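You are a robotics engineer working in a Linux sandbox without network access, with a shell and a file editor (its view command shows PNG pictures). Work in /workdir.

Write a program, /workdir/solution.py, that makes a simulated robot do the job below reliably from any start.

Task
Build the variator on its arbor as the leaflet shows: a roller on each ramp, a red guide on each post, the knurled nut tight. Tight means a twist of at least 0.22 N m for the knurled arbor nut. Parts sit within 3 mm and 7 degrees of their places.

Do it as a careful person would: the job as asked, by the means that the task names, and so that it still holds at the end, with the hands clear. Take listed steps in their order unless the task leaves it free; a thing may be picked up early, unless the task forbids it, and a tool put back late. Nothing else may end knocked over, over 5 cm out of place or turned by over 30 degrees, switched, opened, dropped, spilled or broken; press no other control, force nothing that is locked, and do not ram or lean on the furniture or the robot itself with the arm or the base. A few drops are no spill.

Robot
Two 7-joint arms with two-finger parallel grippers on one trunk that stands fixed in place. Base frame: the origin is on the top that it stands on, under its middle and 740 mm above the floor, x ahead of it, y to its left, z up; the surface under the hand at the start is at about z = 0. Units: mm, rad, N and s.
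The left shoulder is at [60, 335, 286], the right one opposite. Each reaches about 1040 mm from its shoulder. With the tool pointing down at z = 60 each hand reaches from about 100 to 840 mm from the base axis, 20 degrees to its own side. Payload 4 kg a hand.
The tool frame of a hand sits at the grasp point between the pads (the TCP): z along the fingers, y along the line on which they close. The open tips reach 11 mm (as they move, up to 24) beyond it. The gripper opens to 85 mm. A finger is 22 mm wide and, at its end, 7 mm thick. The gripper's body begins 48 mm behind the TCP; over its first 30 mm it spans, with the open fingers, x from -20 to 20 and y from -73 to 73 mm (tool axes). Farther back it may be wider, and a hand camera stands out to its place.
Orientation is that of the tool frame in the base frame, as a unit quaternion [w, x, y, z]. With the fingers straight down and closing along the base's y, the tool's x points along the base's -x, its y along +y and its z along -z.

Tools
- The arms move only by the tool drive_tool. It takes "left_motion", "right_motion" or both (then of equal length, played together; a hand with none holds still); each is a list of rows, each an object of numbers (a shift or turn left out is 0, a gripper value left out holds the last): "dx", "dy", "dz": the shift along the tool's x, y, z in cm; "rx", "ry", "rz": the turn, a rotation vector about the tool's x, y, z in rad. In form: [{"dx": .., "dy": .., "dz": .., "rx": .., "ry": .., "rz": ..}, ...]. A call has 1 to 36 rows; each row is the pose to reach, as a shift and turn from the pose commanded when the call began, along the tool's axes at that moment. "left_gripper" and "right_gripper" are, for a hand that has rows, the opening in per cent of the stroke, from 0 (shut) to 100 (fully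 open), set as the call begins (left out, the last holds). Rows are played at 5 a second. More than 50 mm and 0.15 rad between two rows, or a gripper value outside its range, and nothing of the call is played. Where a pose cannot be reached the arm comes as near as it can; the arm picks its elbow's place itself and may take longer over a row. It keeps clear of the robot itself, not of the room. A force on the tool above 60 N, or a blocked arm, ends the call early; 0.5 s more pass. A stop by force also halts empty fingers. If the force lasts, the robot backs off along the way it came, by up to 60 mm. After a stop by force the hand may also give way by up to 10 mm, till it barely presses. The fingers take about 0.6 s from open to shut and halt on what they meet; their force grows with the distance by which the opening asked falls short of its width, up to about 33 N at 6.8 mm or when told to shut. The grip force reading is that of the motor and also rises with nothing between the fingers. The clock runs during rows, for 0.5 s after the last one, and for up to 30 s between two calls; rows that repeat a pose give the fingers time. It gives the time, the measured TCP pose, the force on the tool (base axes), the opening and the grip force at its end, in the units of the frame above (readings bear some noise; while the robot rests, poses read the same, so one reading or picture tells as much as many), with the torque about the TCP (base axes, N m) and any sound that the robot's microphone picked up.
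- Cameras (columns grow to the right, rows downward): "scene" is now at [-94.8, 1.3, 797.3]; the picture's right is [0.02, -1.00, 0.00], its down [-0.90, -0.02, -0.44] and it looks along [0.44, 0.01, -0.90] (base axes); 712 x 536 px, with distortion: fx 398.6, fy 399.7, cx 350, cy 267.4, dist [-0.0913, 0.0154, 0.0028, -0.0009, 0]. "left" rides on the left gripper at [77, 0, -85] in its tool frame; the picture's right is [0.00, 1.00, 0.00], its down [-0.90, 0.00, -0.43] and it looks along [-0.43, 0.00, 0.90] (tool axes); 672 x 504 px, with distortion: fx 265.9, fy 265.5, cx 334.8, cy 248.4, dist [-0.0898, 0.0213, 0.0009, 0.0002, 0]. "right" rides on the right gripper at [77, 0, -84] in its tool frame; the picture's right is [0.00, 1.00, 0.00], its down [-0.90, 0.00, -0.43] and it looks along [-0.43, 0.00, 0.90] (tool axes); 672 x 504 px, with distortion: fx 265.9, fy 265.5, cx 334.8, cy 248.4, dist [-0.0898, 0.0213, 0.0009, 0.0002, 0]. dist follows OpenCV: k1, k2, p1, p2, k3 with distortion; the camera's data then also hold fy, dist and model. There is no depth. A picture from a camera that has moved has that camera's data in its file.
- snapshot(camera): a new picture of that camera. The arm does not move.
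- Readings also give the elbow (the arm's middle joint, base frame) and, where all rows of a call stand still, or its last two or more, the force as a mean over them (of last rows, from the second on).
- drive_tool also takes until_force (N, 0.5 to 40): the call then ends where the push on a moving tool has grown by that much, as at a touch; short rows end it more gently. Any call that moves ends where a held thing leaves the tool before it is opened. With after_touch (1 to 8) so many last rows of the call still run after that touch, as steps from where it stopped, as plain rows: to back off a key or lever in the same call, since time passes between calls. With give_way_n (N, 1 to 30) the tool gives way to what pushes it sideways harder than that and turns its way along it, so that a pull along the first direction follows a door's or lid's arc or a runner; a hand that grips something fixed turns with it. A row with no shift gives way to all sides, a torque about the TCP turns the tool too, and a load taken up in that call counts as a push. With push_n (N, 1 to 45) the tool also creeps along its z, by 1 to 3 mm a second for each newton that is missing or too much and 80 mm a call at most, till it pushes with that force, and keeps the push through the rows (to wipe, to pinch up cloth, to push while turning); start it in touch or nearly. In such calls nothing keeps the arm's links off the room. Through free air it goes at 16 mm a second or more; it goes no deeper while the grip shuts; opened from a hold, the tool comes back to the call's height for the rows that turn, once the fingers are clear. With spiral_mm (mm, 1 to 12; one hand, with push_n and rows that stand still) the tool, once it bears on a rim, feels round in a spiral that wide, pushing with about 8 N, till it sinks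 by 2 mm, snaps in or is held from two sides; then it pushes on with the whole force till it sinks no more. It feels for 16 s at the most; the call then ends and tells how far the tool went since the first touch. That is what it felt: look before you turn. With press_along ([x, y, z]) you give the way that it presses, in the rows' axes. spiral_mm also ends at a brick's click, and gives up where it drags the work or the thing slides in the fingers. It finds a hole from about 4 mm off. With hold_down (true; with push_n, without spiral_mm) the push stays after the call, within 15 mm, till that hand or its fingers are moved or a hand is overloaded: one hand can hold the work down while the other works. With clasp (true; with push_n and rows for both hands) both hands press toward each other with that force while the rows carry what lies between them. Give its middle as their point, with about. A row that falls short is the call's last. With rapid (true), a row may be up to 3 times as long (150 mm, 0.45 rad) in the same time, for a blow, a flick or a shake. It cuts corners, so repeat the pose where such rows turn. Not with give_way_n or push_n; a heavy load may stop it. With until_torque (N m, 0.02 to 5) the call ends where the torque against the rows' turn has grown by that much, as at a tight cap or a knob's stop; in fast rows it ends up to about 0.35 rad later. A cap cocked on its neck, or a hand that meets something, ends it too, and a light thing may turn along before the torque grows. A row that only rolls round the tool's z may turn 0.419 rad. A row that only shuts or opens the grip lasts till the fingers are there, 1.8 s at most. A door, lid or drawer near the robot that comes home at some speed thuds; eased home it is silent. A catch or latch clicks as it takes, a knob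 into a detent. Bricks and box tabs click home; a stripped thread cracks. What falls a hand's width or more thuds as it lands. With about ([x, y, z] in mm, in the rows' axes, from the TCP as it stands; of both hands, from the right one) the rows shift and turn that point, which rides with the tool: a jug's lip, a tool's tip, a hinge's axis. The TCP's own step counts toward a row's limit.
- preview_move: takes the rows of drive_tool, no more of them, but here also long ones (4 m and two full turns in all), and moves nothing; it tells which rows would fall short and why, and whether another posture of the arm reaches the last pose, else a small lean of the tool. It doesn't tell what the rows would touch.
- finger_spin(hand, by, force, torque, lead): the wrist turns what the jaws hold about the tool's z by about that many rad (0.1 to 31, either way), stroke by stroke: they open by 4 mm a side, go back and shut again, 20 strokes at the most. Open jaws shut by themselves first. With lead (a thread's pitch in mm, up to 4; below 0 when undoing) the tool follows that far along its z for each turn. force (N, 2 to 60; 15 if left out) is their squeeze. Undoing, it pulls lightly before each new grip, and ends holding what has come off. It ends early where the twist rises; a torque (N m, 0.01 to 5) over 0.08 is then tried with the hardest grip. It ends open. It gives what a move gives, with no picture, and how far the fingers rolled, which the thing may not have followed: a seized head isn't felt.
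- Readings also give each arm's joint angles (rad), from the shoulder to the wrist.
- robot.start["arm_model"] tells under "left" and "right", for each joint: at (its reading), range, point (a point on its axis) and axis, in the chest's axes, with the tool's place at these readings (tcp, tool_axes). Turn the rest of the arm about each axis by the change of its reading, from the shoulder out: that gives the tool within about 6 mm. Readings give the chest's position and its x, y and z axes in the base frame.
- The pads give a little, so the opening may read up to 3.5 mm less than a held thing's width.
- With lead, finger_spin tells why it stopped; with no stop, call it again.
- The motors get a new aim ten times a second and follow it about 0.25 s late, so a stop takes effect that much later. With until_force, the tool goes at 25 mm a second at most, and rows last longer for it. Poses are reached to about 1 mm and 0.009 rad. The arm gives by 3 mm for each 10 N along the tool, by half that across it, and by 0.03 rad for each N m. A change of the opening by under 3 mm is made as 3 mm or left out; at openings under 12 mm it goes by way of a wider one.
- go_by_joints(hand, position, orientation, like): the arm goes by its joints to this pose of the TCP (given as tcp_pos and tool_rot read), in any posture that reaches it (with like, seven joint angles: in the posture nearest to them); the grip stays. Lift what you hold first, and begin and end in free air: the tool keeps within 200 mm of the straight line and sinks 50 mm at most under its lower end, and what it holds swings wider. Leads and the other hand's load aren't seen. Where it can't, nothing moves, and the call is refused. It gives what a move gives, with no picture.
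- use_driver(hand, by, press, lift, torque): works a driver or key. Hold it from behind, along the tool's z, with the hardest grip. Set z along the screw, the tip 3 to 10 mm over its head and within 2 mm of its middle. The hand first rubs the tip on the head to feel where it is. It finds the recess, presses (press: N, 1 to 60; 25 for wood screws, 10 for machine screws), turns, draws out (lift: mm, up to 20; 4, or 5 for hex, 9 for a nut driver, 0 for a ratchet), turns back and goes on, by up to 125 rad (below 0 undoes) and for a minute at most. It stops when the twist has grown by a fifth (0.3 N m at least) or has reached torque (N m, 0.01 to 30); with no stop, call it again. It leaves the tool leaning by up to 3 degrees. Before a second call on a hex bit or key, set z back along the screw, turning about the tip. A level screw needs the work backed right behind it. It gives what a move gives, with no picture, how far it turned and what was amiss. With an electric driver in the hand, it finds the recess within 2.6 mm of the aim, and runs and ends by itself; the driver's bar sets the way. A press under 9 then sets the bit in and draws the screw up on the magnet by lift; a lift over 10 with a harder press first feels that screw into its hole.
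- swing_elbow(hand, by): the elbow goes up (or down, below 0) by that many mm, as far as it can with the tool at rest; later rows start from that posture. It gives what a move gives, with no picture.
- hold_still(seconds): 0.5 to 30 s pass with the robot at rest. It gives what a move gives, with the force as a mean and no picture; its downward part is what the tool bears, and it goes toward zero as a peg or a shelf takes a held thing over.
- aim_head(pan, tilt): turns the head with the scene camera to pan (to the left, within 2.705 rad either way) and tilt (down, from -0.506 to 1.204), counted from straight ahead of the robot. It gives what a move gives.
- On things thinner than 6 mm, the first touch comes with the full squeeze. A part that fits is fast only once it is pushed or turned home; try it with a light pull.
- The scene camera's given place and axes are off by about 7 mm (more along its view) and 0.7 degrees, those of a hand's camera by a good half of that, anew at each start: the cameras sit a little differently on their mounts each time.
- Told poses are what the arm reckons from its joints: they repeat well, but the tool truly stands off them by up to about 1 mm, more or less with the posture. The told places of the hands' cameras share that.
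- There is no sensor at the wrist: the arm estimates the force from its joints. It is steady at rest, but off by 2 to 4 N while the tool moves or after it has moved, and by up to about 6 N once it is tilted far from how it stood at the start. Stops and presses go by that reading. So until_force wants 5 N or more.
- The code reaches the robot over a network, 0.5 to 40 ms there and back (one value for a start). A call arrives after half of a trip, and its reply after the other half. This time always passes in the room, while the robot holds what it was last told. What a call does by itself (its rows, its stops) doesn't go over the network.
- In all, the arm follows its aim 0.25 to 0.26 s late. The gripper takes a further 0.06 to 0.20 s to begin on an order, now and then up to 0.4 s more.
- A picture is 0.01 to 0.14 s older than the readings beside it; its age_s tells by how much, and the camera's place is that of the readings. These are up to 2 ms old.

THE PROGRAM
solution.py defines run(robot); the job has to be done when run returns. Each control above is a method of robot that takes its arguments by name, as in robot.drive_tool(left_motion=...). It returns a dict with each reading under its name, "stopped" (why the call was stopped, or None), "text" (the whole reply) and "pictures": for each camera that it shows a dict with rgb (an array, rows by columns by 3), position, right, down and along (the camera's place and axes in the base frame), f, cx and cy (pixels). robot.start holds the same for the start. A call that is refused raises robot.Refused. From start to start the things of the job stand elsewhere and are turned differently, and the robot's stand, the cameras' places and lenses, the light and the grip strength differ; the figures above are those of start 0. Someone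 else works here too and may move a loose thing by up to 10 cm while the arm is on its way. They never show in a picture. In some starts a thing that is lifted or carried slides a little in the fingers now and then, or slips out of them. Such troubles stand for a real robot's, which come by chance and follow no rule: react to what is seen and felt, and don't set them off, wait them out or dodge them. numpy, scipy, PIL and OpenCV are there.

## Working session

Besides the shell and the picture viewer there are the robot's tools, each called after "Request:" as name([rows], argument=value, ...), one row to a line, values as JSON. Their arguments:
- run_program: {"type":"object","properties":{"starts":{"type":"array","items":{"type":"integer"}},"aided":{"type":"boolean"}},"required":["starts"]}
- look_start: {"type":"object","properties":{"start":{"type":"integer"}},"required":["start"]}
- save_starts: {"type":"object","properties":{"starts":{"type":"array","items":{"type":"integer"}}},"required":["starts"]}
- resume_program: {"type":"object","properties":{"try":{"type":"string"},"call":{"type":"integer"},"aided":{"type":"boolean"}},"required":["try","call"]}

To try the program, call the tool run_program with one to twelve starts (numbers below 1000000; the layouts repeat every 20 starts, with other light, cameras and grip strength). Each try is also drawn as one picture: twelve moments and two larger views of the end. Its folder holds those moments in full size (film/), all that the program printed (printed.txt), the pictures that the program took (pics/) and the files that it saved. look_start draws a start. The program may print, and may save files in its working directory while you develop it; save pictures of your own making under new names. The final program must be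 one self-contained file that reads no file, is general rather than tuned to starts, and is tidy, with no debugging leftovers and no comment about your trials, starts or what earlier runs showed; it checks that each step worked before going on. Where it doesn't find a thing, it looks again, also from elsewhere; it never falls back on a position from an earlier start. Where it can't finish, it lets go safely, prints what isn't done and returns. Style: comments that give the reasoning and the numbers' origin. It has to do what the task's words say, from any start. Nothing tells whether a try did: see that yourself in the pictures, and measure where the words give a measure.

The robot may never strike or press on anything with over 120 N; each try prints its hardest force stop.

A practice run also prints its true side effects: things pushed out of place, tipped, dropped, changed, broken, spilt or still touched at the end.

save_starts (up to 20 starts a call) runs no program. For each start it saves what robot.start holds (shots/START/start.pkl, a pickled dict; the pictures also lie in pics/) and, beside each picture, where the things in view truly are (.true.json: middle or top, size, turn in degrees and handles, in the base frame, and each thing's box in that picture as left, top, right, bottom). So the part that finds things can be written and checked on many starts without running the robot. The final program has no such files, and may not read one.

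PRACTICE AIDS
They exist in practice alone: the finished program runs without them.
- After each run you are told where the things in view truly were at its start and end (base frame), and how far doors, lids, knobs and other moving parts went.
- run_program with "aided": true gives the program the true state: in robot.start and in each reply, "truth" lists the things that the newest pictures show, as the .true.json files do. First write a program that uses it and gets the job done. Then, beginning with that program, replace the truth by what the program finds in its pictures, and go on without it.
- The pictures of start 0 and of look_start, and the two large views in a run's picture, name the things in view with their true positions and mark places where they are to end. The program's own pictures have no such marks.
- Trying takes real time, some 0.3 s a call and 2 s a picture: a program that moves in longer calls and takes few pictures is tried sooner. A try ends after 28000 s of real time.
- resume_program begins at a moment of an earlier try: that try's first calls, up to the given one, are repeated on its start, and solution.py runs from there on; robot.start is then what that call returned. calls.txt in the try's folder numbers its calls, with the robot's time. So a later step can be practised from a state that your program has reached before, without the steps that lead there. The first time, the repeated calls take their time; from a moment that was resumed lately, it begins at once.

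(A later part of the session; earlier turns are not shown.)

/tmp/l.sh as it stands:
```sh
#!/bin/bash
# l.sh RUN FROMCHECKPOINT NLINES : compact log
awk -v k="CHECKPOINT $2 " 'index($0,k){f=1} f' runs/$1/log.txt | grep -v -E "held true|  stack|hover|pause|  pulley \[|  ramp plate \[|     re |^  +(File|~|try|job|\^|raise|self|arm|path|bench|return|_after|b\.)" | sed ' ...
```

```bash
cd /workdir; grep -n CHECKPOINT runs/025_start118/log.txt | head -40; /tmp/l.sh 025_start118 9 100
```

```text
3:[88 95s] CHECKPOINT 0 missing [] cpu 61
17:[126 168s] CHECKPOINT 1 missing [] cpu 63
31:[161 200s] CHECKPOINT 2 missing [] cpu 65
53:[243 306s] CHECKPOINT 3 missing [] cpu 110
78:[284 343s] CHECKPOINT 4 missing [] cpu 114
97:[319 374s] CHECKPOINT 5 missing [] cpu 116
117:[354 410s] CHECKPOINT 6 missing [] cpu 119
138:[389 444s] CHECKPOINT 7 missing [] cpu 122
165:[456 496s] CHECKPOINT 8 missing [] cpu 128
188:[491 528s] CHECKPOINT 9 missing [] cpu 131
[491 528s] CHECKPOINT 9 missing [] cpu 131
[500 534s] FOUND ramp plate [415.47 -79.7 20. ] tilt 0 yaw -0.1 m 0.84 true-est [-0.47 -0.3 0.12] tilt 0 yaw -90.0
[500 534s] plan right cost 0.1 span 26 seat rise 0.0 lean 0.00 [ 0. 0. 30.51]
[507 542s] grip [-0.49 0.17 -0.81] width 25.2 26 [ 0.4 -0.8 0.4]
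[510 546s] stop: drive_tool  9 (right hand): the held thing left the tool
[510 546s] PRINT the ramp plate has slipped out of the fingers
[520 553s] turn 0.0
[529 563s] turn 0.0
[529 563s] FOUND ramp plate [359.81 90.05 84.22] tilt 0 yaw -0.9 m 0.30 true-est [ -9.81 -10.05 21.9 ] tilt 45 yaw -80.0
[529 563s] seat off [ 0.03 -0.35 -5.78] angle 3.7
[529 563s] plan right cost 0.3 span 26 seat rise 0.0 lean 0.00 [ 0. -0. 30.51]
[535 577s] stop: drive_tool  3 (right hand): touch
[535 577s] PRINT the fingers met something beside the ramp plate
[546 584s] turn 2.3
[555 594s] turn 0.0
[555 594s] PRINT The ramp plate is not where it was; looking round there.
[564 609s] PRINT Looking for the ramp plate all over the bench.
[617 684s] turn 0.0
[617 684s] FOUND ramp plate [354.07 80.89 111.53] tilt 27 yaw -95.2 m 0.33 true-est [ 0.78 0.62 -1.77] tilt 34 yaw -66.0
[617 684s] plan left cost 1.2 span 26 seat rise 0.0 lean 0.47 [-0. -0. 30.51]
[624 701s] grip [-0.52 -2.84 3.53] width 0.0 26 [-1.4 -3.1 6.8]
[624 701s] PRINT the jaws shut to 0 mm on the ramp plate
[635 710s] turn -4.6
[644 719s] turn 0.0
[644 719s] FOUND ramp plate [359.31 89.88 83.84] tilt 0 yaw 89.8 m 0.54 true-est [-54.31 -85.88 -60.72] tilt 13 yaw -107.0
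[644 719s] seat off [-0.47 -0.52 -6.16] angle 31.4
[644 719s] plan left cost 0.3 span 26 seat rise 0.0 lean 0.00 [-0. -0. 30.51]
[651 734s] grip [-0.38 0.22 -0.15] width 14.4 26 [ 1.5 -0.6 0.4]
[651 734s] PRINT the jaws shut to 14 mm on the ramp plate
[662 741s] turn 0.0
[671 752s] turn 0.0
[671 752s] FOUND ramp plate [361.71 90.87 85.03] tilt 0 yaw 89.9 m 0.49 true-est [-56.71 -86.87 -61.91] tilt 13 yaw -107.0
[671 752s] seat off [ 1.92 0.46 -4.97] angle 31.4
[671 752s] plan left cost 0.4 span 26 seat rise 0.0 lean 0.00 [-0. -0. 30.51]
[678 767s] grip [-0.54 -0.24 -0.04] width 14.4 26 [-1. -2.1 -0.9]
[678 767s] PRINT the jaws shut to 14 mm on the ramp plate
[689 776s] turn 0.0
[698 786s] turn 0.0
[698 786s] FOUND ramp plate [359.85 89.63 83.93] tilt 0 yaw 90.1 m 0.51 true-est [-54.85 -85.63 -60.81] tilt 13 yaw -107.0
[698 786s] seat off [ 0.06 -0.77 -6.07] angle 31.1
[698 786s] plan left cost 0.3 span 26 seat rise 0.0 lean 0.00 [ 0. -0. 30.51]
[705 802s] grip [ 0.35 -0.13 0.46] width 14.4 26 [ 2.1 -0.8 1.1]
[705 802s] PRINT the jaws shut to 14 mm on the ramp plate
[716 810s] turn 0.0
[725 820s] turn 0.0
[725 820s] FOUND ramp plate [361.71 90.98 85.07] tilt 0 yaw 89.8 m 0.49 true-est [-56.71 -86.98 -61.95] tilt 13 yaw -107.0
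[725 820s] seat off [ 1.92 0.58 -4.93] angle 31.5
[725 820s] plan left cost 3.4 span 26 seat rise 0.0 lean 0.00 [-0. -0. 30.51]
[732 837s] grip [-1.83 -0.06 0.52] width 14.4 26 [-2.9 0.6 1.5]
[732 837s] PRINT the jaws shut to 14 mm on the ramp plate
[743 846s] turn 0.0
[752 856s] turn 0.0
[752 856s] FOUND ramp plate [361.69 90.86 85.06] tilt 0 yaw 89.7 m 0.48 true-est [-56.69 -86.86 -61.93] tilt 13 yaw -107.0
[752 856s] seat off [ 1.9 0.46 -4.94] angle 31.7
[752 856s] plan left cost 3.3 span 26 seat rise 0.0 lean 0.00 [-0. 0. 30.51]
[759 873s] grip [ 0.56 -0.05 0.53] width 14.4 26 [ 3.9 -1.6 0.4]
[759 873s] PRINT the jaws shut to 14 mm on the ramp plate
[770 881s] turn 0.0
[779 892s] turn 0.0
[779 892s] FOUND ramp plate [361.48 91.91 86.23] tilt 0 yaw 28.9 m 0.52 true-est [-56.48 -87.91 -63.1 ] tilt 13 yaw -107.0
[779 892s] seat off [ 1.7 1.51 -3.77] angle 27.7
[779 892s] plan left cost 6.2 span 26 seat rise 0.0 lean 0.00 [-0. 0. 30.51]
[786 908s] grip [0.63 0.4 0.06] width 14.4 26 [-0.4 -0.4 2.1]
[786 908s] PRINT the jaws shut to 14 mm on the ramp plate
[797 916s] turn 0.0
[806 927s] turn 0.0
[806 927s] FOUND ramp plate [360. 90.43 84.53] tilt 0 yaw 29.9 m 0.53 true-est [-55. -86.43 -61.41] tilt 13 yaw -107.0
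[806 927s] seat off [ 0.22 0.03 -5.47] angle 28.6
[806 927s] plan left cost 6.2 span 26 seat rise 0.0 lean 0.00 [-0. 0. 30.51]
[813 943s] grip [ 0.03 -0.32 1.16] width 14.4 26 [ 0. -3.6 0.2]
[813 943s] PRINT the jaws shut to 14 mm on the ramp plate
[824 951s] turn 0.0
[833 960s] turn 0.0
[833 960s] FOUND ramp plate [360. 90.28 84.48] tilt 0 yaw 29.9 m 0.54 true-est [-55. -86.28 -61.36] tilt 13 yaw -107.0
[833 960s] seat off [ 0.22 -0.12 -5.52] angle 28.7
[833 960s] plan left cost 6.2 span 26 seat rise 0.0 lean 0.00 [ 0. 0. 30.51]
[840 977s] grip [-0.25 -0.44 -0.29] width 14.4 26 [ 0.9 -2. 0.6]
[840 977s] PRINT the jaws shut to 14 mm on the ramp plate
[851 986s] turn 0.0
[860 996s] turn 0.0
[860 996s] FOUND ramp plate [359.85 90. 83.81] tilt 0 yaw 29.9 m 0.50 true-est [-54.85 -86. -60.69] tilt 13 yaw -107.0
[860 996s] seat off [ 0.07 -0.41 -6.19] angle 28.6
[860 996s] plan left cost 6.3 span 26 seat rise 0.0 lean 0.00 [-0. -0. 30.51]
[867 1012s] grip [-0. -0.34 0.38] width 14.4 26 [ 0.3 -1.1 2.7]
[867 1012s] PRINT the jaws shut to 14 mm on the ramp plate
[878 1021s] turn 0.0
[887 1031s] turn 0.0
[887 1031s] FOUND ramp plate [360.84 89.72 84.05] tilt 0 yaw 30.6 m 0.48 true-est [-55.84 -85.72 -60.92] tilt 13 yaw -107.0
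[887 1031s] seat off [ 1.05 -0.68 -5.95] angle 29.0
[887 1031s] plan left cost 6.4 span 26 seat rise 0.0 lean 0.00 [-0. -0. 30.51]
[894 1049s] grip [-0.81 -0.65 -0.46] width 14.4 26 [-0.9 -0.1 0.2]
[894 1049s] PRINT the jaws shut to 14 mm on the ramp plate
[905 1058s] turn 0.0
[914 1068s] turn 0.0
[914 1068s] FOUND ramp plate [360.73 90.18 83.9 ] tilt 0 yaw 90.3 m 0.51 true-est [-55.73 -86.18 -60.77] tilt 13 yaw -107.0
[914 1068s] seat off [ 0.94 -0.22 -6.1 ] angle 31.2
[914 1068s] plan left cost 9.4 span 26 seat rise 0.0 lean 0.00 [-0. -0. 30.51]
[921 1085s] grip [-0.4 -0.37 0.49] width 14.4 26 [ 0.4 -1.2 0.2]
[921 1085s] PRINT the jaws shut to 14 mm on the ramp plate
[932 1094s] turn 0.0
```

```bash
cd /workdir; cat src/60_finding.py
```

```text
# ---------------------------------------------------------------- finding parts

PEG = 8.0       # some parts are laid out on pegs this high
SEEN = 0.27     # true parts match by 0.35 to 0.8, other things by under 0.2


def right_colour(kind, T, views, others):
    """Whether a part of this kind at this pose has its colour in the views, and no other."""
    core, values = apply(T, 0.6 * kind.cloud), [np.zeros((1, 2))]
    for view in views:
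        pixels = view.project(core[view.sees(core, others)])[None]
        if pixels.size:
            values.append(np.stack([sample(view.colour(name), pixels)[0] for name in ("red", "yellow")], 1))
    red, yellow = np.vstack(values).mean(0)
    # Bare brass mirrors its surroundings, so the spacer does not look yellow from every side.
    return (red > 0.4) == (kind is GUIDE) and (kind is SPACER or (yellow > 0.4) == (kind is ROLLER))


def identify(bench, part, poses, views, reach, rise):
    """The best pose of a part in the views, near one of poses: up to reach beside, rise above or below.

    Gives (match, pose)."""
    kind, others = part.kind, bench.solids(part)
    spot = poses[0][:3, 3]
    pixel = min(np.linalg.norm(view.eye - spot) / view.focal[0] for view in views)      # in mm
    step = max(2 * pixel, reach / 8)
    offsets = grid(steps(reach, step), steps(reach, step), steps(rise, 1.5 * step))
    around = spot + grid(*[steps(1, 0.5)] * 3) * (kind.radius + reach)
    blocking = [(shape, T) for shape, T in others if any(
        shape.hides(apply(inverse(T), around), apply(inverse(T), view.eye), 5).any() for view in views)]
    best = 0.0, None
    for _, T in search(kind.shape, poses, offsets, views, round(0.6 * step / pixel, 1), blocking)[:6]:
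        T = search(kind.shape, [T], grid(*[steps(step, step / 2)] * 3), views, 0.8, blocking)[0][1]
        T = fit(kind.shape, T, views, (2, 2, 2, 0.1, 0.1, 0.1), 3.0, blocking)
        score = match(kind.shape, T, views, blocking)
        # A part seldom leans, so it is taken to lie flat unless that fits clearly worse.
        up = min((T[:3, :3] @ rest[2, :3] for rest in kind.rests), key=slant)
        if kind.round and slant(T[:3, 2]) > 2.5:
            up = -T[:3, 2]
        elif kind.round and abs(T[2, 2]) < 0.3:
            up = unit(UP - T[:3, 2] * T[2, 2])
        if slant(up) < 0.3:
            flat = pose(T[:3, 3], pose(turn=unit(np.cross(up, UP)) * slant(up))[:3, :3] @ T[:3, :3])
            flat = fit(kind.shape, flat, views, (2, 2, 2, 0, 0, 0.1), 2.0, blocking)
            # What it lies on, the floor or a peg, gives its height better than the pictures do.
            gap = apply(flat, kind.cloud)[:, 2].min() - bench.floor(flat[None, :3, 3])[0]
            for rest in (0, PEG):
                if abs(gap - rest) < 1.8:
                    flat = fit(kind.shape, shift(z=rest - gap) @ flat, views, (2, 2, 0, 0, 0, 0.1), 2.0, blocking)
            flat_score = match(kind.shape, flat, views, blocking)
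            if flat_score > (0.95 if slant(up) > 0.12 else 0.8) * score:
                score, T = max(score, flat_score) + 0.01, flat
        # It can neither sink into other things nor float higher than a peg.
        if (score > best[0] and -2.5 < bench.room(apply(T, kind.cloud), bench.floors + others) < PEG + 2.5
                and right_colour(kind, T, views, blocking)):
            best = score, kind.tidy(T)
    return best


def track_stack(bench, views, newcomer=None):
    """Measure the fitted pulley and plate anew: they turn freely, and take other parts along."""
    if not bench.of(PULLEY)[0].fitted:
        return
    stacked = [part for part in bench.parts if part.fitted or part is newcomer]
    riders = [part for part in stacked if part.kind in (PULLEY, ROLLER, PLATE, GUIDE)]
    # A post's edges alone can be mixed up with those of its notch, so all riders are first turned as one.
    turns = steps(0.3, 0.01)
    about = [bench.arbor @ spin(z=turn) @ inverse(bench.arbor) for turn in turns]
    votes = np.zeros(len(turns))
    for part, view in product(riders, views):
        points, _, normals = visible_edges(part.kind.shape, part.pose, view, bench.solids(part))
        pixels = view.project(np.array([apply(T, points) for T in about]))
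        # Only edges that a turn carries across themselves have a say; the rims do not.
        telling = np.abs((unit(pixels[len(turns) // 2 + 1] - pixels[len(turns) // 2]) * normals).sum(1)) > 0.5
        if telling.any():
            votes += agreement(view, pixels[:, telling], normals[telling], 0.8).sum(1)
    votes *= 1 - np.abs(turns)          # in doubt, the smaller turn
    moved = about[votes.argmax()]
    _log('  turn %.1f' % np.degrees(turns[votes.argmax()]))  #DEV
    for part in riders:
        part.pose = moved @ part.pose
    for kind, carried in ((PULLEY, (BOSS, PULLEY, ROLLER)), (PLATE, (PLATE, GUIDE))):
        part = bench.of(kind)[0]
        if part.fitted:
            T = fit(kind.shape, part.pose, views, (0.5, 0.5, 0, 0, 0, 0.02), 2.5, bench.solids(part))
            _log('  ' + kind.name, T[:3, 3] - part.pose[:3, 3], '%.1f -> %.1f deg' % (np.degrees(heading(part.pose[:3, 0])), np.degrees(heading(T[:3, 0]))), _truth(kind, T))  #DEV
            moved = T @ inverse(part.pose)
            for other in stacked:
                if other.kind in carried:
                    other.pose = moved @ other.pose


class Survey:
    """Views from above, laid together as maps of the bench: of clutter, of red and of yellow."""

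    CELL = 3.0

    def __init__(self, bench, views):
        self.bench, self.views = bench, views
        xs, ys = np.arange(0, 800, self.CELL), steps(720, self.CELL)
        self.ground = grid(xs, ys, [0]).reshape(len(xs), len(ys), 3)
        self.ground[..., 2] = bench.floor(self.ground)
        points = self.ground + 10 * UP                  # about the height of a small part's middle
        self.maps = {name: np.zeros(points.shape[:2]) for name in (None, "red", "yellow")}
        weights, self.cover = np.full(points.shape[:2], 1e-3), np.zeros(points.shape[:2])
        for view in views:
            pixels, distance = view.project(points), np.linalg.norm(points - view.eye, axis=2)
            seen = view.within(pixels) & (distance < 620)
            seen[seen] = view.sees(points[seen], bench.screens)
            seen = cv2.erode(seen.astype(np.uint8), np.ones((3, 3)))
            # Near views count most: they are sharper and look down more steeply.
            weight = seen * (300 / distance) ** 4
            weights += weight
            self.cover += seen
            for name, total in self.maps.items():
                total += weight * sample(view.colour(name) if name else view.clutter(), pixels)
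        for total in self.maps.values():
            total /= weights

    def sightings(self, part):
        """Where the views may show this part, apart from the known ones: (match, pose), best first."""
        kind, bench = part.kind, self.bench
        level = cv2.GaussianBlur(self.maps[kind.colour], (0, 0), 0.45 * kind.radius / self.CELL)
        peaks = (level == maximum_filter(level, 5)) & (level > (0.15 if kind.count > 1 else 0.07)) & (self.cover >= 2)
        spots = self.ground[peaks][np.argsort(-level[peaks])]
        for other in bench.parts:
            if other is not part and other.pose is not None and (not other.fitted or other.kind is kind):
                spots = spots[np.hypot(*(spots - other.pose[:3, 3]).T[:2]) > other.kind.radius]
        found = []
        for spot in spots[:4 if kind.radius > 30 else 10]:
            around = spot + grid(steps(12, 12), steps(12, 12), [12])
            views = [view for view in self.views if view.sees(around, bench.screens).mean() > 0.7]
            views = sorted(views, key=lambda view: np.linalg.norm(view.eye - spot))[:4]
            if len(views) >= 2:
                # At the board's edge it may lie on the table or the board; on that, also on a peg.
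                spot[2] = 10 if spot[2] < 20 else spot[2] + 5
                poses = [kind.lying(turn, spot) for turn in kind.turns(kind.round and not kind.colour)]
                score, T = identify(bench, part, poses, views, 9 if kind.colour else 18, 11)
                if score > 0.6 * SEEN:
                    found.append((score, T))
        return sorted(found, key=lambda r: -r[0])

    @cached_property
    def bare_spots(self):
        """Level places on the table or the board where nothing was seen, at least 55 mm apart."""
        size = np.ones((23, 23))                        # 69 mm: a small part and the fingers round it
        x, y, height = self.ground.transpose(2, 0, 1)
        bare = (cv2.dilate(height, size) == cv2.erode(height, size)) & (height < 20) & (self.cover >= 2)
        # Well inside the table's edges, also if someone should shift the part from there.
        bare &= (x > 100) & (x < self.bench.leaflet[0, 3]) & (np.abs(y) < 520)
        clutter = np.where(bare, cv2.dilate(self.maps[None], size), 1)[::3, ::3].ravel()
        chosen = []
        for spot in self.ground[::3, ::3].reshape(-1, 3)[np.argsort(clutter)[:(clutter < 0.16).sum()]]:
            if not chosen or np.linalg.norm(chosen - spot, axis=1).min() > 55:
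                chosen.append(spot)
        return chosen


# The views from above: bearing from an arm's foot (toward its own side), distance, and lean of the tool.
# The camera looks back toward the robot; leaning makes it look straight down, and so farther out.
SURVEY_ROUNDS = [[(-1.2, 300, 0), (-0.72, 430, 0), (-0.35, 300, 0), (0.05, 430, 0), (0.55, 320, 0)],
                 [(-1.3, 390, 0), (-0.95, 500, -0.3), (-0.55, 350, 0), (-0.25, 470, -0.4), (0.15, 320, 0),
                  (0.35, 480, -0.4), (1.0, 380, 0)]]


class Finder:
    """Looks for parts: first where they are thought to be, then round there, then everywhere."""

    def __init__(self, bench):
        self.bench = bench
        self.survey = None
        self.rounds = 0

    def overview(self, arm):
        views = []
        for bearing, distance, lean in SURVEY_ROUNDS[self.rounds % 2]:
            point = apply(pose(arm.shoulder * (1, 1, 0), (0, 0, arm.side * bearing)), (distance, 0, 220))
            try:
                self.bench.travel(arm, arm.facing(point, lean=(0, lean)), 85)
            except Miss:
                continue
            views.append(arm.look())
        return views

    def take_stock(self, views):
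        """Find all loose parts anew. The plainest kinds go first, and so rule out their places."""
        self.survey, self.rounds = Survey(self.bench, views), self.rounds + 1
        for part in self.bench.parts:
            part.pose = part.pose if part.fitted else None
        for kind in (PULLEY, PLATE, GUIDE, SPACER, ROLLER, WASHER, NUT, BOSS):
            missing = [part for part in self.bench.of(kind) if not part.fitted]
            for score, T in self.survey.sightings(missing[0]) if missing else ():
                known = [part.pose for part in self.bench.of(kind) if part.pose is not None]
                if missing and score > SEEN * (0.6 if kind is GUIDE else 1) and all(apart(T, other) > kind.radius for other in known):
                    missing.pop().pose = T

    def close_ups(self, point, part, scale=1.0):
        """Three views of a point from different sides, by whichever arm gets there best."""
        bench, options = self.bench, []
        around, solids = point + grid(*[steps(8, 8)] * 2, [4]), bench.solids(part)
        for arm, roll, lean, far in product(bench.arms, steps(2.1, 0.7), ((0, 0), (0, 0.35), (0, 0.7), (0, -0.3)),
                                            (65, 95, 130)):
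            T = arm.facing(point, roll, lean)
            poses = np.array([T @ shift(-x * scale, -y * scale, -far * scale) for x, y in ((25, 55), (75, 0), (25, -55))])
            cost = (arm.strain(poses).max() + (arm is not bench.active) + far / 40 + 1.5 * abs(lean[1])
                    + 0.15 * abs(roll - arm.posture[5]) + min(arm.strain(T[None])[0], 1.5))
            if cost < np.inf:
                options.append((cost, arm, poses))
        rated = []
        for cost, arm, poses in sorted(options, key=lambda option: option[0]):
            if len(rated) < 12 and all(bench.freedom(arm, T, 85) > 14 for T in poses):
                hidden = np.mean([np.any([shape.hides(apply(inverse(S), around), apply(inverse(S) @ T, CAMERA), -1)
                                          for shape, S in solids], axis=0) for T in poses])
                rated.append((cost + 4 * hidden, arm, poses))
        for _, arm, poses in sorted(rated, key=lambda option: option[0])[:4]:
            views = []
            try:
                for T in sorted((poses, poses[::-1]), key=lambda order: apart(order[0], arm.aim))[0]:
                    bench.travel(arm, T, 85)
                    views.append(arm.look())
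                return views
            except Miss:
                continue
        raise Miss(f"no view of the {part.kind.name}")

    def recheck(self, views):
        """Rollers and guides lie loose in their seats; one that the views miss there has to be looked for."""
        bench = self.bench
        for part in bench.of(GUIDE if bench.of(PLATE)[0].fitted else ROLLER):
            others = bench.solids(part)
            if part.fitted and sum(len(visible_edges(part.kind.shape, part.pose, view, others)[0]) for view in views) > 120:
                T = fit(part.kind.shape, part.pose, views, (0.7, 0.7, 0.7, 0.02, 0.02, 0.02), 3, others)
                _log('     re %.2f' % match(part.kind.shape, T, views, others), (T - part.pose)[:3, 3])  #DEV
                part.fitted = match(part.kind.shape, T, views, others) > SEEN

    def confirm(self, part, *guesses):
        """Look closely for a part near some poses; note where it is, and tell whether it was there."""
        bench, kind = self.bench, part.kind
        views = self.close_ups(np.mean([apply(T, kind.middle) for T in guesses], axis=0), part)
        at_arbor = apart(guesses[0], bench.arbor) < 60
        if at_arbor:
            # Half a millimetre of error between steep views makes two in height, so each is set true to the arbor.
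            others = [thing for thing in bench.solids() if thing[0] not in (ARBOR, CLEATS)]
            for view in views:
                seen = fit(ARBOR, bench.arbor, [view], (1, 1, 0, 0, 0, 0.005), 3, others)
                view.pose = pose((bench.arbor - seen)[:3, 3]) @ view.pose
            track_stack(bench, views, part if part.pose is guesses[0] else None)
        best = SEEN, None
        for thorough, T in product((False, True), guesses):
            poses = [T] + [pose(apply(T, kind.middle)) @ turn @ pose(-kind.middle) for turn in kind.turns(thorough)]
            found = identify(bench, part, poses, views, 14 if thorough else 6, 8 if thorough else 4)
            best = max(best, found, key=lambda result: result[0])
            # A fair match that is much as expected needs no search through all turns.
            if best[0] > 1.6 * SEEN and differ(nearest_twin(kind, best[1], T), best[1])[1] < 0.2:
                break
        part.pose = best[1]
        part.match = best[0]  #DEV
        if at_arbor and part.pose is not None:
            self.recheck(views)
        return part.pose is not None

    def on_shaft(self, part):
        """A ring that falls over the arbor may slide down to its seat, or hang on the way."""
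        kind = part.kind
        if kind not in STACK:
            return False
        seat, foot = STACK[kind], kind.cloud[:, 2].min()
        heights = np.arange(seat, max(SHOULDER - foot, seat + 8) + 8, 15)
        return self.confirm(part, *(self.bench.arbor @ shift(z=height) for height in heights))

    def locate(self, part):
        """Make sure of a part's pose, wherever it has got to."""
        last = part.pose
        if last is not None:
            if self.confirm(part, last) or (apart(last, self.bench.arbor) < 70 and self.on_shaft(part)):
                return
            print(f"The {part.kind.name} is not where it was; looking round there.")
            nearby = Survey(self.bench, self.close_ups(last[:3, 3], part, 2.2))
            if any(self.confirm(part, T) for _, T in nearby.sightings(part)[:2]):
                return
        print(f"Looking for the {part.kind.name} all over the bench.")
        arms = sorted(self.bench.arms, key=lambda arm: arm is not self.bench.active)
        self.take_stock([view for arm in arms for view in self.overview(arm)])
        part.pose = None
        if not (any(self.confirm(part, T) for _, T in self.survey.sightings(part)[:4]) or self.on_shaft(part)):
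            raise Miss(f"the {part.kind.name} was not found")
```

```bash
cd /workdir; cat src/10_geometry.py src/20_shapes.py src/25_kinds.py
```

```text
from contextlib import suppress
from functools import cached_property, lru_cache
from itertools import product

import cv2
import numpy as np
from scipy.linalg import eigvalsh
from scipy.ndimage import maximum_filter
from scipy.optimize import least_squares
from scipy.spatial import ConvexHull
from scipy.spatial.transform import Rotation

PI = np.pi
UP = np.array([0.0, 0.0, 1.0])


# ---------------------------------------------------------------- poses
# A pose is a 4 x 4 matrix; lengths are in mm and angles in rad.

def pose(position=(0, 0, 0), turn=(0, 0, 0)):
    """Pose from a position and a rotation vector or rotation matrix."""
    T = np.eye(4)
    turn = np.asarray(turn, float)
    T[:3, :3] = cv2.Rodrigues(turn)[0] if turn.ndim == 1 else turn
    T[:3, 3] = position
    return T


def shift(x=0.0, y=0.0, z=0.0):
    return pose((x, y, z))


def spin(x=0.0, y=0.0, z=0.0):
    return pose(turn=(x, y, z))


def apply(T, points):
    return np.asarray(points, float) @ T[:3, :3].T + T[:3, 3]


def inverse(T):
    return np.linalg.inv(T)


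def rotvec(R):
    return Rotation.from_matrix(R[:3, :3]).as_rotvec()


def unit(v):
    v = np.asarray(v, float)
    return v / np.maximum(np.linalg.norm(v, axis=-1, keepdims=True), 1e-9)


def wrap(angle, period=2 * PI):
    return (angle + period / 2) % period - period / 2


def heading(v):
    return np.arctan2(v[1], v[0])


def slant(axis):
    """Angle between a unit vector and the vertical."""
    return np.arccos(np.clip(axis[..., 2], -1, 1))


def apart(A, B):
    """Level distance between two poses."""
    return np.linalg.norm(A[:2, 3] - B[:2, 3])


def grid(*axes):
    return np.stack(np.meshgrid(*axes, indexing="ij"), -1).reshape(-1, len(axes))


def steps(reach, step):
    """Values from -reach to reach that include 0."""
    n = int(round(reach / step))
    return np.arange(-n, n + 1) * step


# ---------------------------------------------------------------- shapes

class Shape:
    """A thing's model: solids that hide what is behind them, and edges that show in pictures."""

    def __init__(self, spacing=1.5):
        self.spacing = spacing              # between the samples along an edge
        self.points = np.zeros((0, 3))      # samples of the sharp edges
        self.tangents = np.zeros((0, 3))
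        self.walls = []                     # round walls: their outline depends on the view
        self.tubes = []
        self.boxes = []

    def _edge(self, points, tangents):
        self.points = np.vstack([self.points, points])
        self.tangents = np.vstack([self.tangents, np.broadcast_to(tangents, points.shape)])
        return self

    def line(self, a, b, frame=np.eye(4)):
        a, b = apply(frame, a), apply(frame, b)
        n = max(1, int(np.linalg.norm(b - a) / self.spacing))
        return self._edge(a + np.outer((np.arange(n) + 1) / (n + 1), b - a), unit(b - a))

    def outline(self, corners, frame=np.eye(4), closed=True):
        for a, b in zip(corners, corners[1:] + corners[:1] * closed):
            self.line(a, b, frame)
        return self

    def circle(self, radius, z, start=0.0, end=2 * PI, frame=np.eye(4)):
        n = max(8, int((end - start) * radius / self.spacing))
        a = start + (end - start) * (np.arange(n) + 0.5) / n
        points = np.c_[radius * np.cos(a), radius * np.sin(a), np.full(n, z)]
        tangents = np.c_[-np.sin(a), np.cos(a), np.zeros(n)]
        return self._edge(apply(frame, points), tangents @ frame[:3, :3].T)

    def wall(self, radius, low, high):
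        self.walls.append((radius, np.arange(low + self.spacing / 2, high, self.spacing)))
        return self

    def tube(self, inner, outer, low, high):
        self.tubes.append((inner, outer, low, high))
        return self

    def box(self, low, high, frame=np.eye(4)):
        self.boxes.append((np.array(low, float), np.array(high, float), inverse(frame)))
        return self

    def edges(self, eye):
        """Edge samples and their directions for a camera at eye (own axes)."""
        points, tangents = [self.points], [self.tangents]
        for radius, z in self.walls:
            out = np.hypot(eye[0], eye[1])
            if out > 1.5 * radius:
                for a in heading(eye) + np.array([-1, 1]) * np.arccos(radius / out):
                    points.append(grid([radius * np.cos(a)], [radius * np.sin(a)], z))
                    tangents.append(np.tile(UP, (len(z), 1)))
        return np.vstack(points), np.vstack(tangents)

    def hides(self, points, eye, grow):
        """Which points lie behind the solids, grown by grow, for a camera at eye (own axes)."""
        def behind(low, high, into=np.eye(4)):
            p = apply(into, points)
            ray = apply(into, eye) - p + 1e-9
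            a, b = (low - grow - p) / ray, (high + grow - p) / ray
            return np.maximum(np.minimum(a, b).max(1), 0) < np.minimum(np.maximum(a, b).min(1), 1)

        hidden = np.zeros(len(points), bool)
        if not behind(*self.bounds).any():
            return hidden
        for box in self.boxes:
            hidden |= behind(*box)
        ray = eye - points + 1e-9
        nearest = -(points[:, :2] * ray[:, :2]).sum(1) / (ray[:, :2] ** 2).sum(1)
        for inner, outer, low, high in self.tubes:
            a, b = (low - grow - points[:, 2]) / ray[:, 2], (high + grow - points[:, 2]) / ray[:, 2]
            a, b = np.clip(np.minimum(a, b), 0, 1), np.clip(np.maximum(a, b), 0, 1)
            at_a, at_b, least = (np.hypot(*(points[:, :2] + t[:, None] * ray[:, :2]).T)
                                 for t in (a, b, np.clip(nearest, a, b)))
            hidden |= (b > a) & (least < outer + grow) & (np.maximum(at_a, at_b) > inner - grow)
        return hidden

    def gap(self, points):
        """Distance of each point (own axes) from the solids; below 0 inside them."""
        beyond = [np.maximum(low - p, p - high)
                  for low, high, into in self.boxes for p in [apply(into, points)]]
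        r, z = np.hypot(points[:, 0], points[:, 1]), points[:, 2]
        beyond += [np.c_[np.maximum((inner or -outer) - r, r - outer), np.maximum(low - z, z - high)]
                   for inner, outer, low, high in self.tubes]
        return np.min([np.linalg.norm(np.maximum(b, 0), axis=1) + np.minimum(b.max(1), 0)
                       for b in beyond], axis=0)

    def bulk(self, step):
        """Points all through the solids, for tests of clearance."""
        def span(a, b):
            return np.linspace(a, b, max(2, int(np.ceil((b - a) / step)) + 1))
        cloud = [apply(inverse(into), grid(*map(span, low, high))) for low, high, into in self.boxes]
        for inner, outer, low, high in self.tubes:
            r, a, z = grid(span(inner, outer), span(0, 2 * PI * outer) / outer, span(low, high)).T
            cloud.append(np.c_[r * np.cos(a), r * np.sin(a), z])
        return np.vstack(cloud)

    @cached_property
    def bounds(self):
        corners = [apply(inverse(into), grid(*zip(low, high))) for low, high, into in self.boxes]
        corners += [[(-outer, -outer, low), (outer, outer, high)] for _, outer, low, high in self.tubes]
        return np.vstack(corners).min(0), np.vstack(corners).max(0)


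# ---------------------------------------------------------------- the kit
# Sizes were measured on the parts. They are the kit's own; where things stand is always looked up.

THIRDS = [spin(z=PI + k * 2 * PI / 3) for k in range(3)]    # posts and notches, x pointing outward
SIXTHS = [spin(z=PI / 6 + k * PI / 3) for k in range(6)]    # roller pockets, likewise
BOARD_TOP = 12.0


def ring(inner, outer, height, bevel=0.0):
    """A ring about z with its middle at the origin; its outer edges may be bevelled."""
    top = height / 2
    shape = Shape(1.0).tube(inner, outer, bevel - top, top - bevel).wall(outer, bevel - top, top - bevel)
    if bevel:
        shape.tube(inner, outer - bevel, -top, top).circle(outer, top - bevel).circle(outer, bevel - top)
    for z in (-top, top):
        shape.circle(inner, z).circle(outer - bevel, z)
    return shape


def pulley_shape():
    """Origin at its foot: hub, rim, flange, three posts and the walls of six roller pockets."""
    shape = Shape().tube(12.5, 15.5, 0, 28).tube(46.8, 49.5, 12, 28).tube(12.5, 53.6, 9.3, 11.3)
    shape.tube(15.5, 46.8, 11, 12).circle(12.5, 28).circle(46.7, 28).circle(49.7, 28.3).circle(53.7, 11.3)
    for pocket in SIXTHS:
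        for y in (-7.6, 7.6):
            shape.line((17, y, 20), (40, y, 20), pocket)
        shape.box((21, 7.6, 12), (44, 12.1, 19.1), pocket).box((21, -12.1, 12), (44, -7.6, 19.1), pocket)
        shape.box((28, -7.5, 12), (45, 7.5, 19.1), pocket @ spin(z=PI / 6))
    for post in THIRDS:
        shape.box((37, -2.5, 19), (47.1, 2.5, 40), post)
        shape.outline([(37.5, -1.4, 42), (46.6, -1.4, 42), (46.6, 1.4, 42), (37.5, 1.4, 42)], post)
        for y in (-2.5, 2.5):
            shape.line((37, y, 39.6), (37, y, 20), post).line((47.1, y, 39.6), (47.1, y, 28), post)
    return shape


def plate_shape():
    """Origin at its foot: a hub on a disc with three notches."""
    shape = Shape().tube(7.9, 13, 0, 11.75).tube(7.9, 22, 0, 4.9).tube(7.9, 31.85, 0, 3.8)
    shape.circle(7.9, 11.75).circle(13, 11.75)
    edge = np.arcsin(6.3 / 45.7)
    for notch in THIRDS:
        shape.circle(45.7, 3.45, edge, 2 * PI / 3 - edge, notch)
        shape.outline([(45.2, -6.3, 3.45), (31.85, -6.3, 3.8), (31.85, 6.3, 3.8), (45.2, 6.3, 3.45)],
                      notch, closed=False)
        for a in (0.36, 0.82, 1.28, 1.74):
            shape.box((25, -9.5, 0), (44.6, 9.5, 3.4), notch @ spin(z=a))
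    return shape


def guide_shape():
    """Origin at its middle: a wide head above a narrow foot, with a slot that opens toward x."""
    shape = Shape(1.0).box((-6, -9, 0), (-2, 9, 8.5)).box((-6, -6, -8.5), (-2, 6, 8.5))
    shape.outline([(-6, -9, 8.5), (6, -9, 8.5), (6, -2.9, 8.5), (-2, -2.9, 8.5),
                   (-2, 2.9, 8.5), (6, 2.9, 8.5), (6, 9, 8.5), (-6, 9, 8.5)])
    shape.line((-6, -4, -8.5), (-6, 4, -8.5))
    for side in (-1, 1):
        slot, foot, head = side * 2.9, side * 6, side * 9
        shape.box((-6, min(slot, head), 0), (6, max(slot, head), 8.5))
        shape.box((-6, min(slot, foot), -8.5), (6, max(slot, foot), 8.5))
        shape.outline([(-6, head, 8.5), (-6, head, 0), (6, head, 0), (6, head, 8.5)], closed=False)
        shape.line((-6, side * 4.5, -8.5), (6, side * 4.5, -8.5))
        for x in (-6, 6):
            shape.outline([(x, head, 0), (x, foot, 0), (x, foot, -7)], closed=False)
        for x in (-2, 6):
            shape.line((x, slot, 8.5), (x, slot, -7.5))
    return shape


def arbor_shape():
    """Origin on the table under its axis: base with four screws, collar, shaft and thread."""
    shape = Shape(2.0).box((-60, -65, BOARD_TOP), (60, 65, 27.3))
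    shape.outline([(-60, -65, 27.3), (60, -65, 27.3), (60, 65, 27.3), (-60, 65, 27.3)])
    for x, y in grid([-50, 50], [-55, 55]):
        shape.circle(4.3, 28.2, frame=shift(x, y))
    shape.tube(0, 22, 27.3, 51.2).circle(22, 51.2).wall(22, 28, 51)
    shape.tube(0, 7.5, 51.2, 98.5).wall(7.5, 52, 98.5).tube(0, 6, 98.5, 113).wall(6, 100, 112)
    return shape


def board_shape():
    """The board that the arbor is cleated to, in the arbor's axes."""
    shape = Shape(6.0).box((-150, -350, 0), (130, 350, BOARD_TOP))
    return shape.outline([(x, y, BOARD_TOP) for x, y in ((-150, -350), (130, -350), (130, 350), (-150, 350))])


def leaflet_shape():
    """Origin on the table under the middle of its lower edge; it leans back by 30 degrees."""
    face = shift(z=0.5) @ spin(y=PI / 6)
    shape = Shape(6.0).box((0, -210, 0), (60, 210, 305), face)
    return shape.outline([(0, -210, 0), (0, 210, 0), (0, 210, 305), (0, -210, 305)], face)


ARBOR, BOARD, LEAFLET = arbor_shape(), board_shape(), leaflet_shape()
CLEATS = Shape().box((-69, -31, 0), (69, 31, 21)).box((-31, -74, 0), (31, 74, 21))
TABLE = Shape().box((-2000, -2000, -100), (2000, 2000, 0))
WALL = Shape().box((200, -2000, 0), (400, 2000, 1500))      # behind the leaflet, from where the table ends


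# ---------------------------------------------------------------- the hand (tool axes)

CAMERA = np.array([77.0, 0.0, -85.0])


def fingertip(width):
    """How far the tips stand beyond the TCP. They swing on 57.5 mm links.

    That is 11 mm when open, and 0.7 mm more by which the arm hangs lower than it reckons."""
    return np.sqrt(57.5 ** 2 - (width / 2 - 5.5) ** 2) - 32.3


@lru_cache(maxsize=None)
def fingers(width):
    """Pads, their backs, the links and the palm at a width in whole mm."""
    tip, y = fingertip(width), width / 2
    shape = Shape().box((-20, -40, -100), (20, 40, -48))
    for side in (np.eye(4), spin(z=PI)):
        shape.box((-11, y, tip - 37.5), (11, y + 7, tip), side)
        shape.box((-7.5, y + 7, tip - 37.5), (7.5, y + 12, tip - 6), side)
        shape.box((-20, y, -100), (20, min(73, y + 45), tip - 36), side)
    return shape


# Points through the camera and the wrist. Thin things fit between them, so they need 13 mm of room.
WRIST_POINTS = (Shape().box((38, -45, -118), (101, 45, -82)).box((38, -45, -190), (80, 45, -165))
                .tube(38, 42, -350, -78).bulk(18.0))


@lru_cache(maxsize=None)
def hand_points(width):
    """Points on the outside of the fingers, closest together on the pads, and those of the wrist."""
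    pads, links = Shape(), Shape()
    for box in fingers(width).boxes:
        (pads if box[1][0] < 12 else links).boxes.append(box)
    points = np.vstack([pads.bulk(4.0), links.bulk(9.0)])
    return np.vstack([points[fingers(width).gap(points) > -0.01], WRIST_POINTS])


@lru_cache(maxsize=None)
def hand_corners(width):
    """The few of those points that can be the first to meet a floor."""
    return hand_points(width)[ConvexHull(hand_points(width)).vertices]


# ---------------------------------------------------------------- kinds of parts

OUTWARD = spin(x=PI)        # a tool with its fingers down and its camera toward x
UPRIGHT, ON_EDGE = np.eye(4), spin(y=PI / 2)


def yaws(count, period=2 * PI):
    return [spin(z=period * k / count) for k in range(count)]


def tilts(*rings):
    """Turns that tip z by each (angle, number of directions)."""
    return [T @ spin(y=angle) for angle, count in rings for T in yaws(count)]


def grips(width, height, frames, lean, depths, offsets=(0,)):
    """Ways to hold a part: (tool pose in its axes, width, cost).

    The pads close along a frame's y on a point of the part's axis at this height. The tool leans
    about y by up to lean, the tips pass the point by a depth, and the pads may sit to one side."""
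    return [(shift(z=height) @ frame @ spin(y=tip) @ OUTWARD @ shift(offset, 0, depth - fingertip(width)),
             width, 0.5 * depths.index(depth) + 0.08 * abs(offset) + 0.2 * abs(wrap(tip, PI / 2)))
            for frame, tip, depth, offset in product(frames, steps(lean, PI / 12), depths, offsets)]


class Kind:
    """What is common to all parts of one sort."""

    def __init__(self, name, shape, holds, rests=(UPRIGHT,), askew=(), twins=(), colour=None, count=1, drop=0.0):
        self.name, self.shape, self.colour, self.count = name, shape, colour, count
        self.holds = holds
        self.drop = drop        # how far above its seat it may be let go, where the fingers reach no lower
        self.rests = rests      # the ways it lies on a level top; the first is the way it is fitted
        self.round = not shape.boxes
        # Turns of a part that leans on something, and turns that leave it looking the same.
        self.askew = askew or tilts((0.35, 6), (0.7, 12), (1.1, 16), (PI / 2, 24))
        self.twins = np.array(twins or [flip @ T for flip in (UPRIGHT, spin(y=PI)) for T in yaws(24)])
        self.cloud = shape.bulk(4.0)
        self.radius = np.hypot(*self.cloud[:, :2].T).max()
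        self.middle = np.mean(shape.bounds, axis=0) * UP

    def lying(self, turn, point):
        """Its pose when it is turned so and rests on a level top at point."""
        return pose(point) @ shift(z=-apply(turn, self.cloud)[:, 2].min()) @ turn

    def turns(self, thorough):
        """Turns to try on pictures; they lie 15 degrees apart about the vertical."""
        if self.round:
            return [UPRIGHT] + self.askew if thorough else [UPRIGHT] + tilts((PI / 2, 24))[:12] * (len(self.rests) > 1)
        about = yaws(24 // len(self.twins), 2 * PI / len(self.twins))
        return [T @ rest for rest in self.rests for T in about] + self.askew * thorough

    def tidy(self, T):
        """The same pose of a round part, written with its z upward and its y level."""
        if not self.round:
            return T
        axis = T[:3, 2] * (1 if T[2, 2] >= 0 else -1)
        return pose(T[:3, 3]) @ spin(z=heading(axis)) @ spin(y=slant(axis))


ACROSS, BY_ENDS, BY_HUB = [UPRIGHT], [spin(x=PI / 2)], yaws(8, 2 * PI / 3)
SIDES, CORNERS = (0, -4, 4), (0, -4, 4, -8, 8)
LEANING_DISC = [lean @ T for lean in tilts((0.2, 6), (0.45, 10)) for T in yaws(10, 2 * PI / 3)]

SPACER = Kind("spacer", ring(7.8, 18, 5), grips(36, 0, ACROSS, 0.8, (4.5, 2.5, 0), CORNERS),
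              colour="yellow", drop=6)
BOSS = Kind("drive boss", ring(8, 12, 33, 0.8),
            grips(24, 3, ACROSS, PI / 2, (5, 2.5), CORNERS) + grips(33, 0, BY_ENDS, 0, (6, 3), SIDES),
            rests=(UPRIGHT, ON_EDGE))
PULLEY = Kind("pulley", pulley_shape(), grips(31, 24, BY_HUB, 0.5, (3.6, 1.0, -1.2)),
              askew=LEANING_DISC, twins=yaws(3))
# In the pulley the fingers have to stay above the hub, so a roller is taken by the top of its ends.
# The shallowest holds are for one that has fallen into the pulley the wrong way.
ROLLER = Kind("roller", ring(3, 9, 14),
              grips(14, 0, BY_ENDS, 0, (-3.5, 2, -5.5), CORNERS)
              + grips(18, 0, ACROSS, PI / 2, (4, 1.5, -1, -3.2), CORNERS),
              rests=(ON_EDGE, UPRIGHT), colour="yellow", count=6, drop=6)
PLATE = Kind("ramp plate", plate_shape(), grips(26, 9, BY_HUB, 0.3, (3.2, 0.4)),
             askew=LEANING_DISC, twins=yaws(3))
# A guide may lie on any of its six faces; on its side it may also tip onto its foot by 24 degrees.
GUIDE = Kind("guide", guide_shape(),
             grips(18, 4.25, yaws(2), PI, (3.2, 1), CORNERS)
             + grips(12, 0, [spin(z=PI / 2), spin(z=-PI / 2)], PI, (4, 1.5), CORNERS)
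             + grips(17, 0, [spin(x=PI / 2), spin(x=-PI / 2)], PI, (4, 1.5), CORNERS),
             rests=(UPRIGHT, spin(y=PI / 2), spin(y=-PI / 2), spin(x=PI / 2), spin(x=-PI / 2),
                    spin(x=1.15), spin(x=-1.15), spin(x=PI)),
             askew=[lean @ T for T in yaws(15)
                    for lean in tilts((0.4, 7), (0.8, 12), (1.2, 15), (1.6, 16), (2.0, 15), (2.4, 11), (2.8, 6))],
             twins=yaws(1), colour="red", count=3, drop=1.5)
# The pads splay at their very ends and may squeeze a thin part out, so the washer is taken deep.
WASHER = Kind("washer", ring(6.6, 15, 3), grips(30, 0, ACROSS, 0.8, (6, 4, 2, 0), CORNERS), drop=4)
NUT = Kind("nut", ring(6.8, 17, 15, 1.7), grips(34, 0, ACROSS, PI / 2, (5.5, 2.5, 0), CORNERS),
           rests=(UPRIGHT, ON_EDGE))
ORDER = [SPACER, BOSS, PULLEY, ROLLER, PLATE, GUIDE, WASHER, NUT]       # as the leaflet lists them

SHOULDER, SHAFT_TOP = 98.5, 114.0       # where the shaft narrows to its thread, and where that ends
# Heights on the arbor: its collar ends at 52 mm, and each part adds its own thickness.
STACK = {SPACER: 54.5, BOSS: 73.5, PULLEY: 57.0, PLATE: 90.0, WASHER: 103.5, NUT: 112.5}
```

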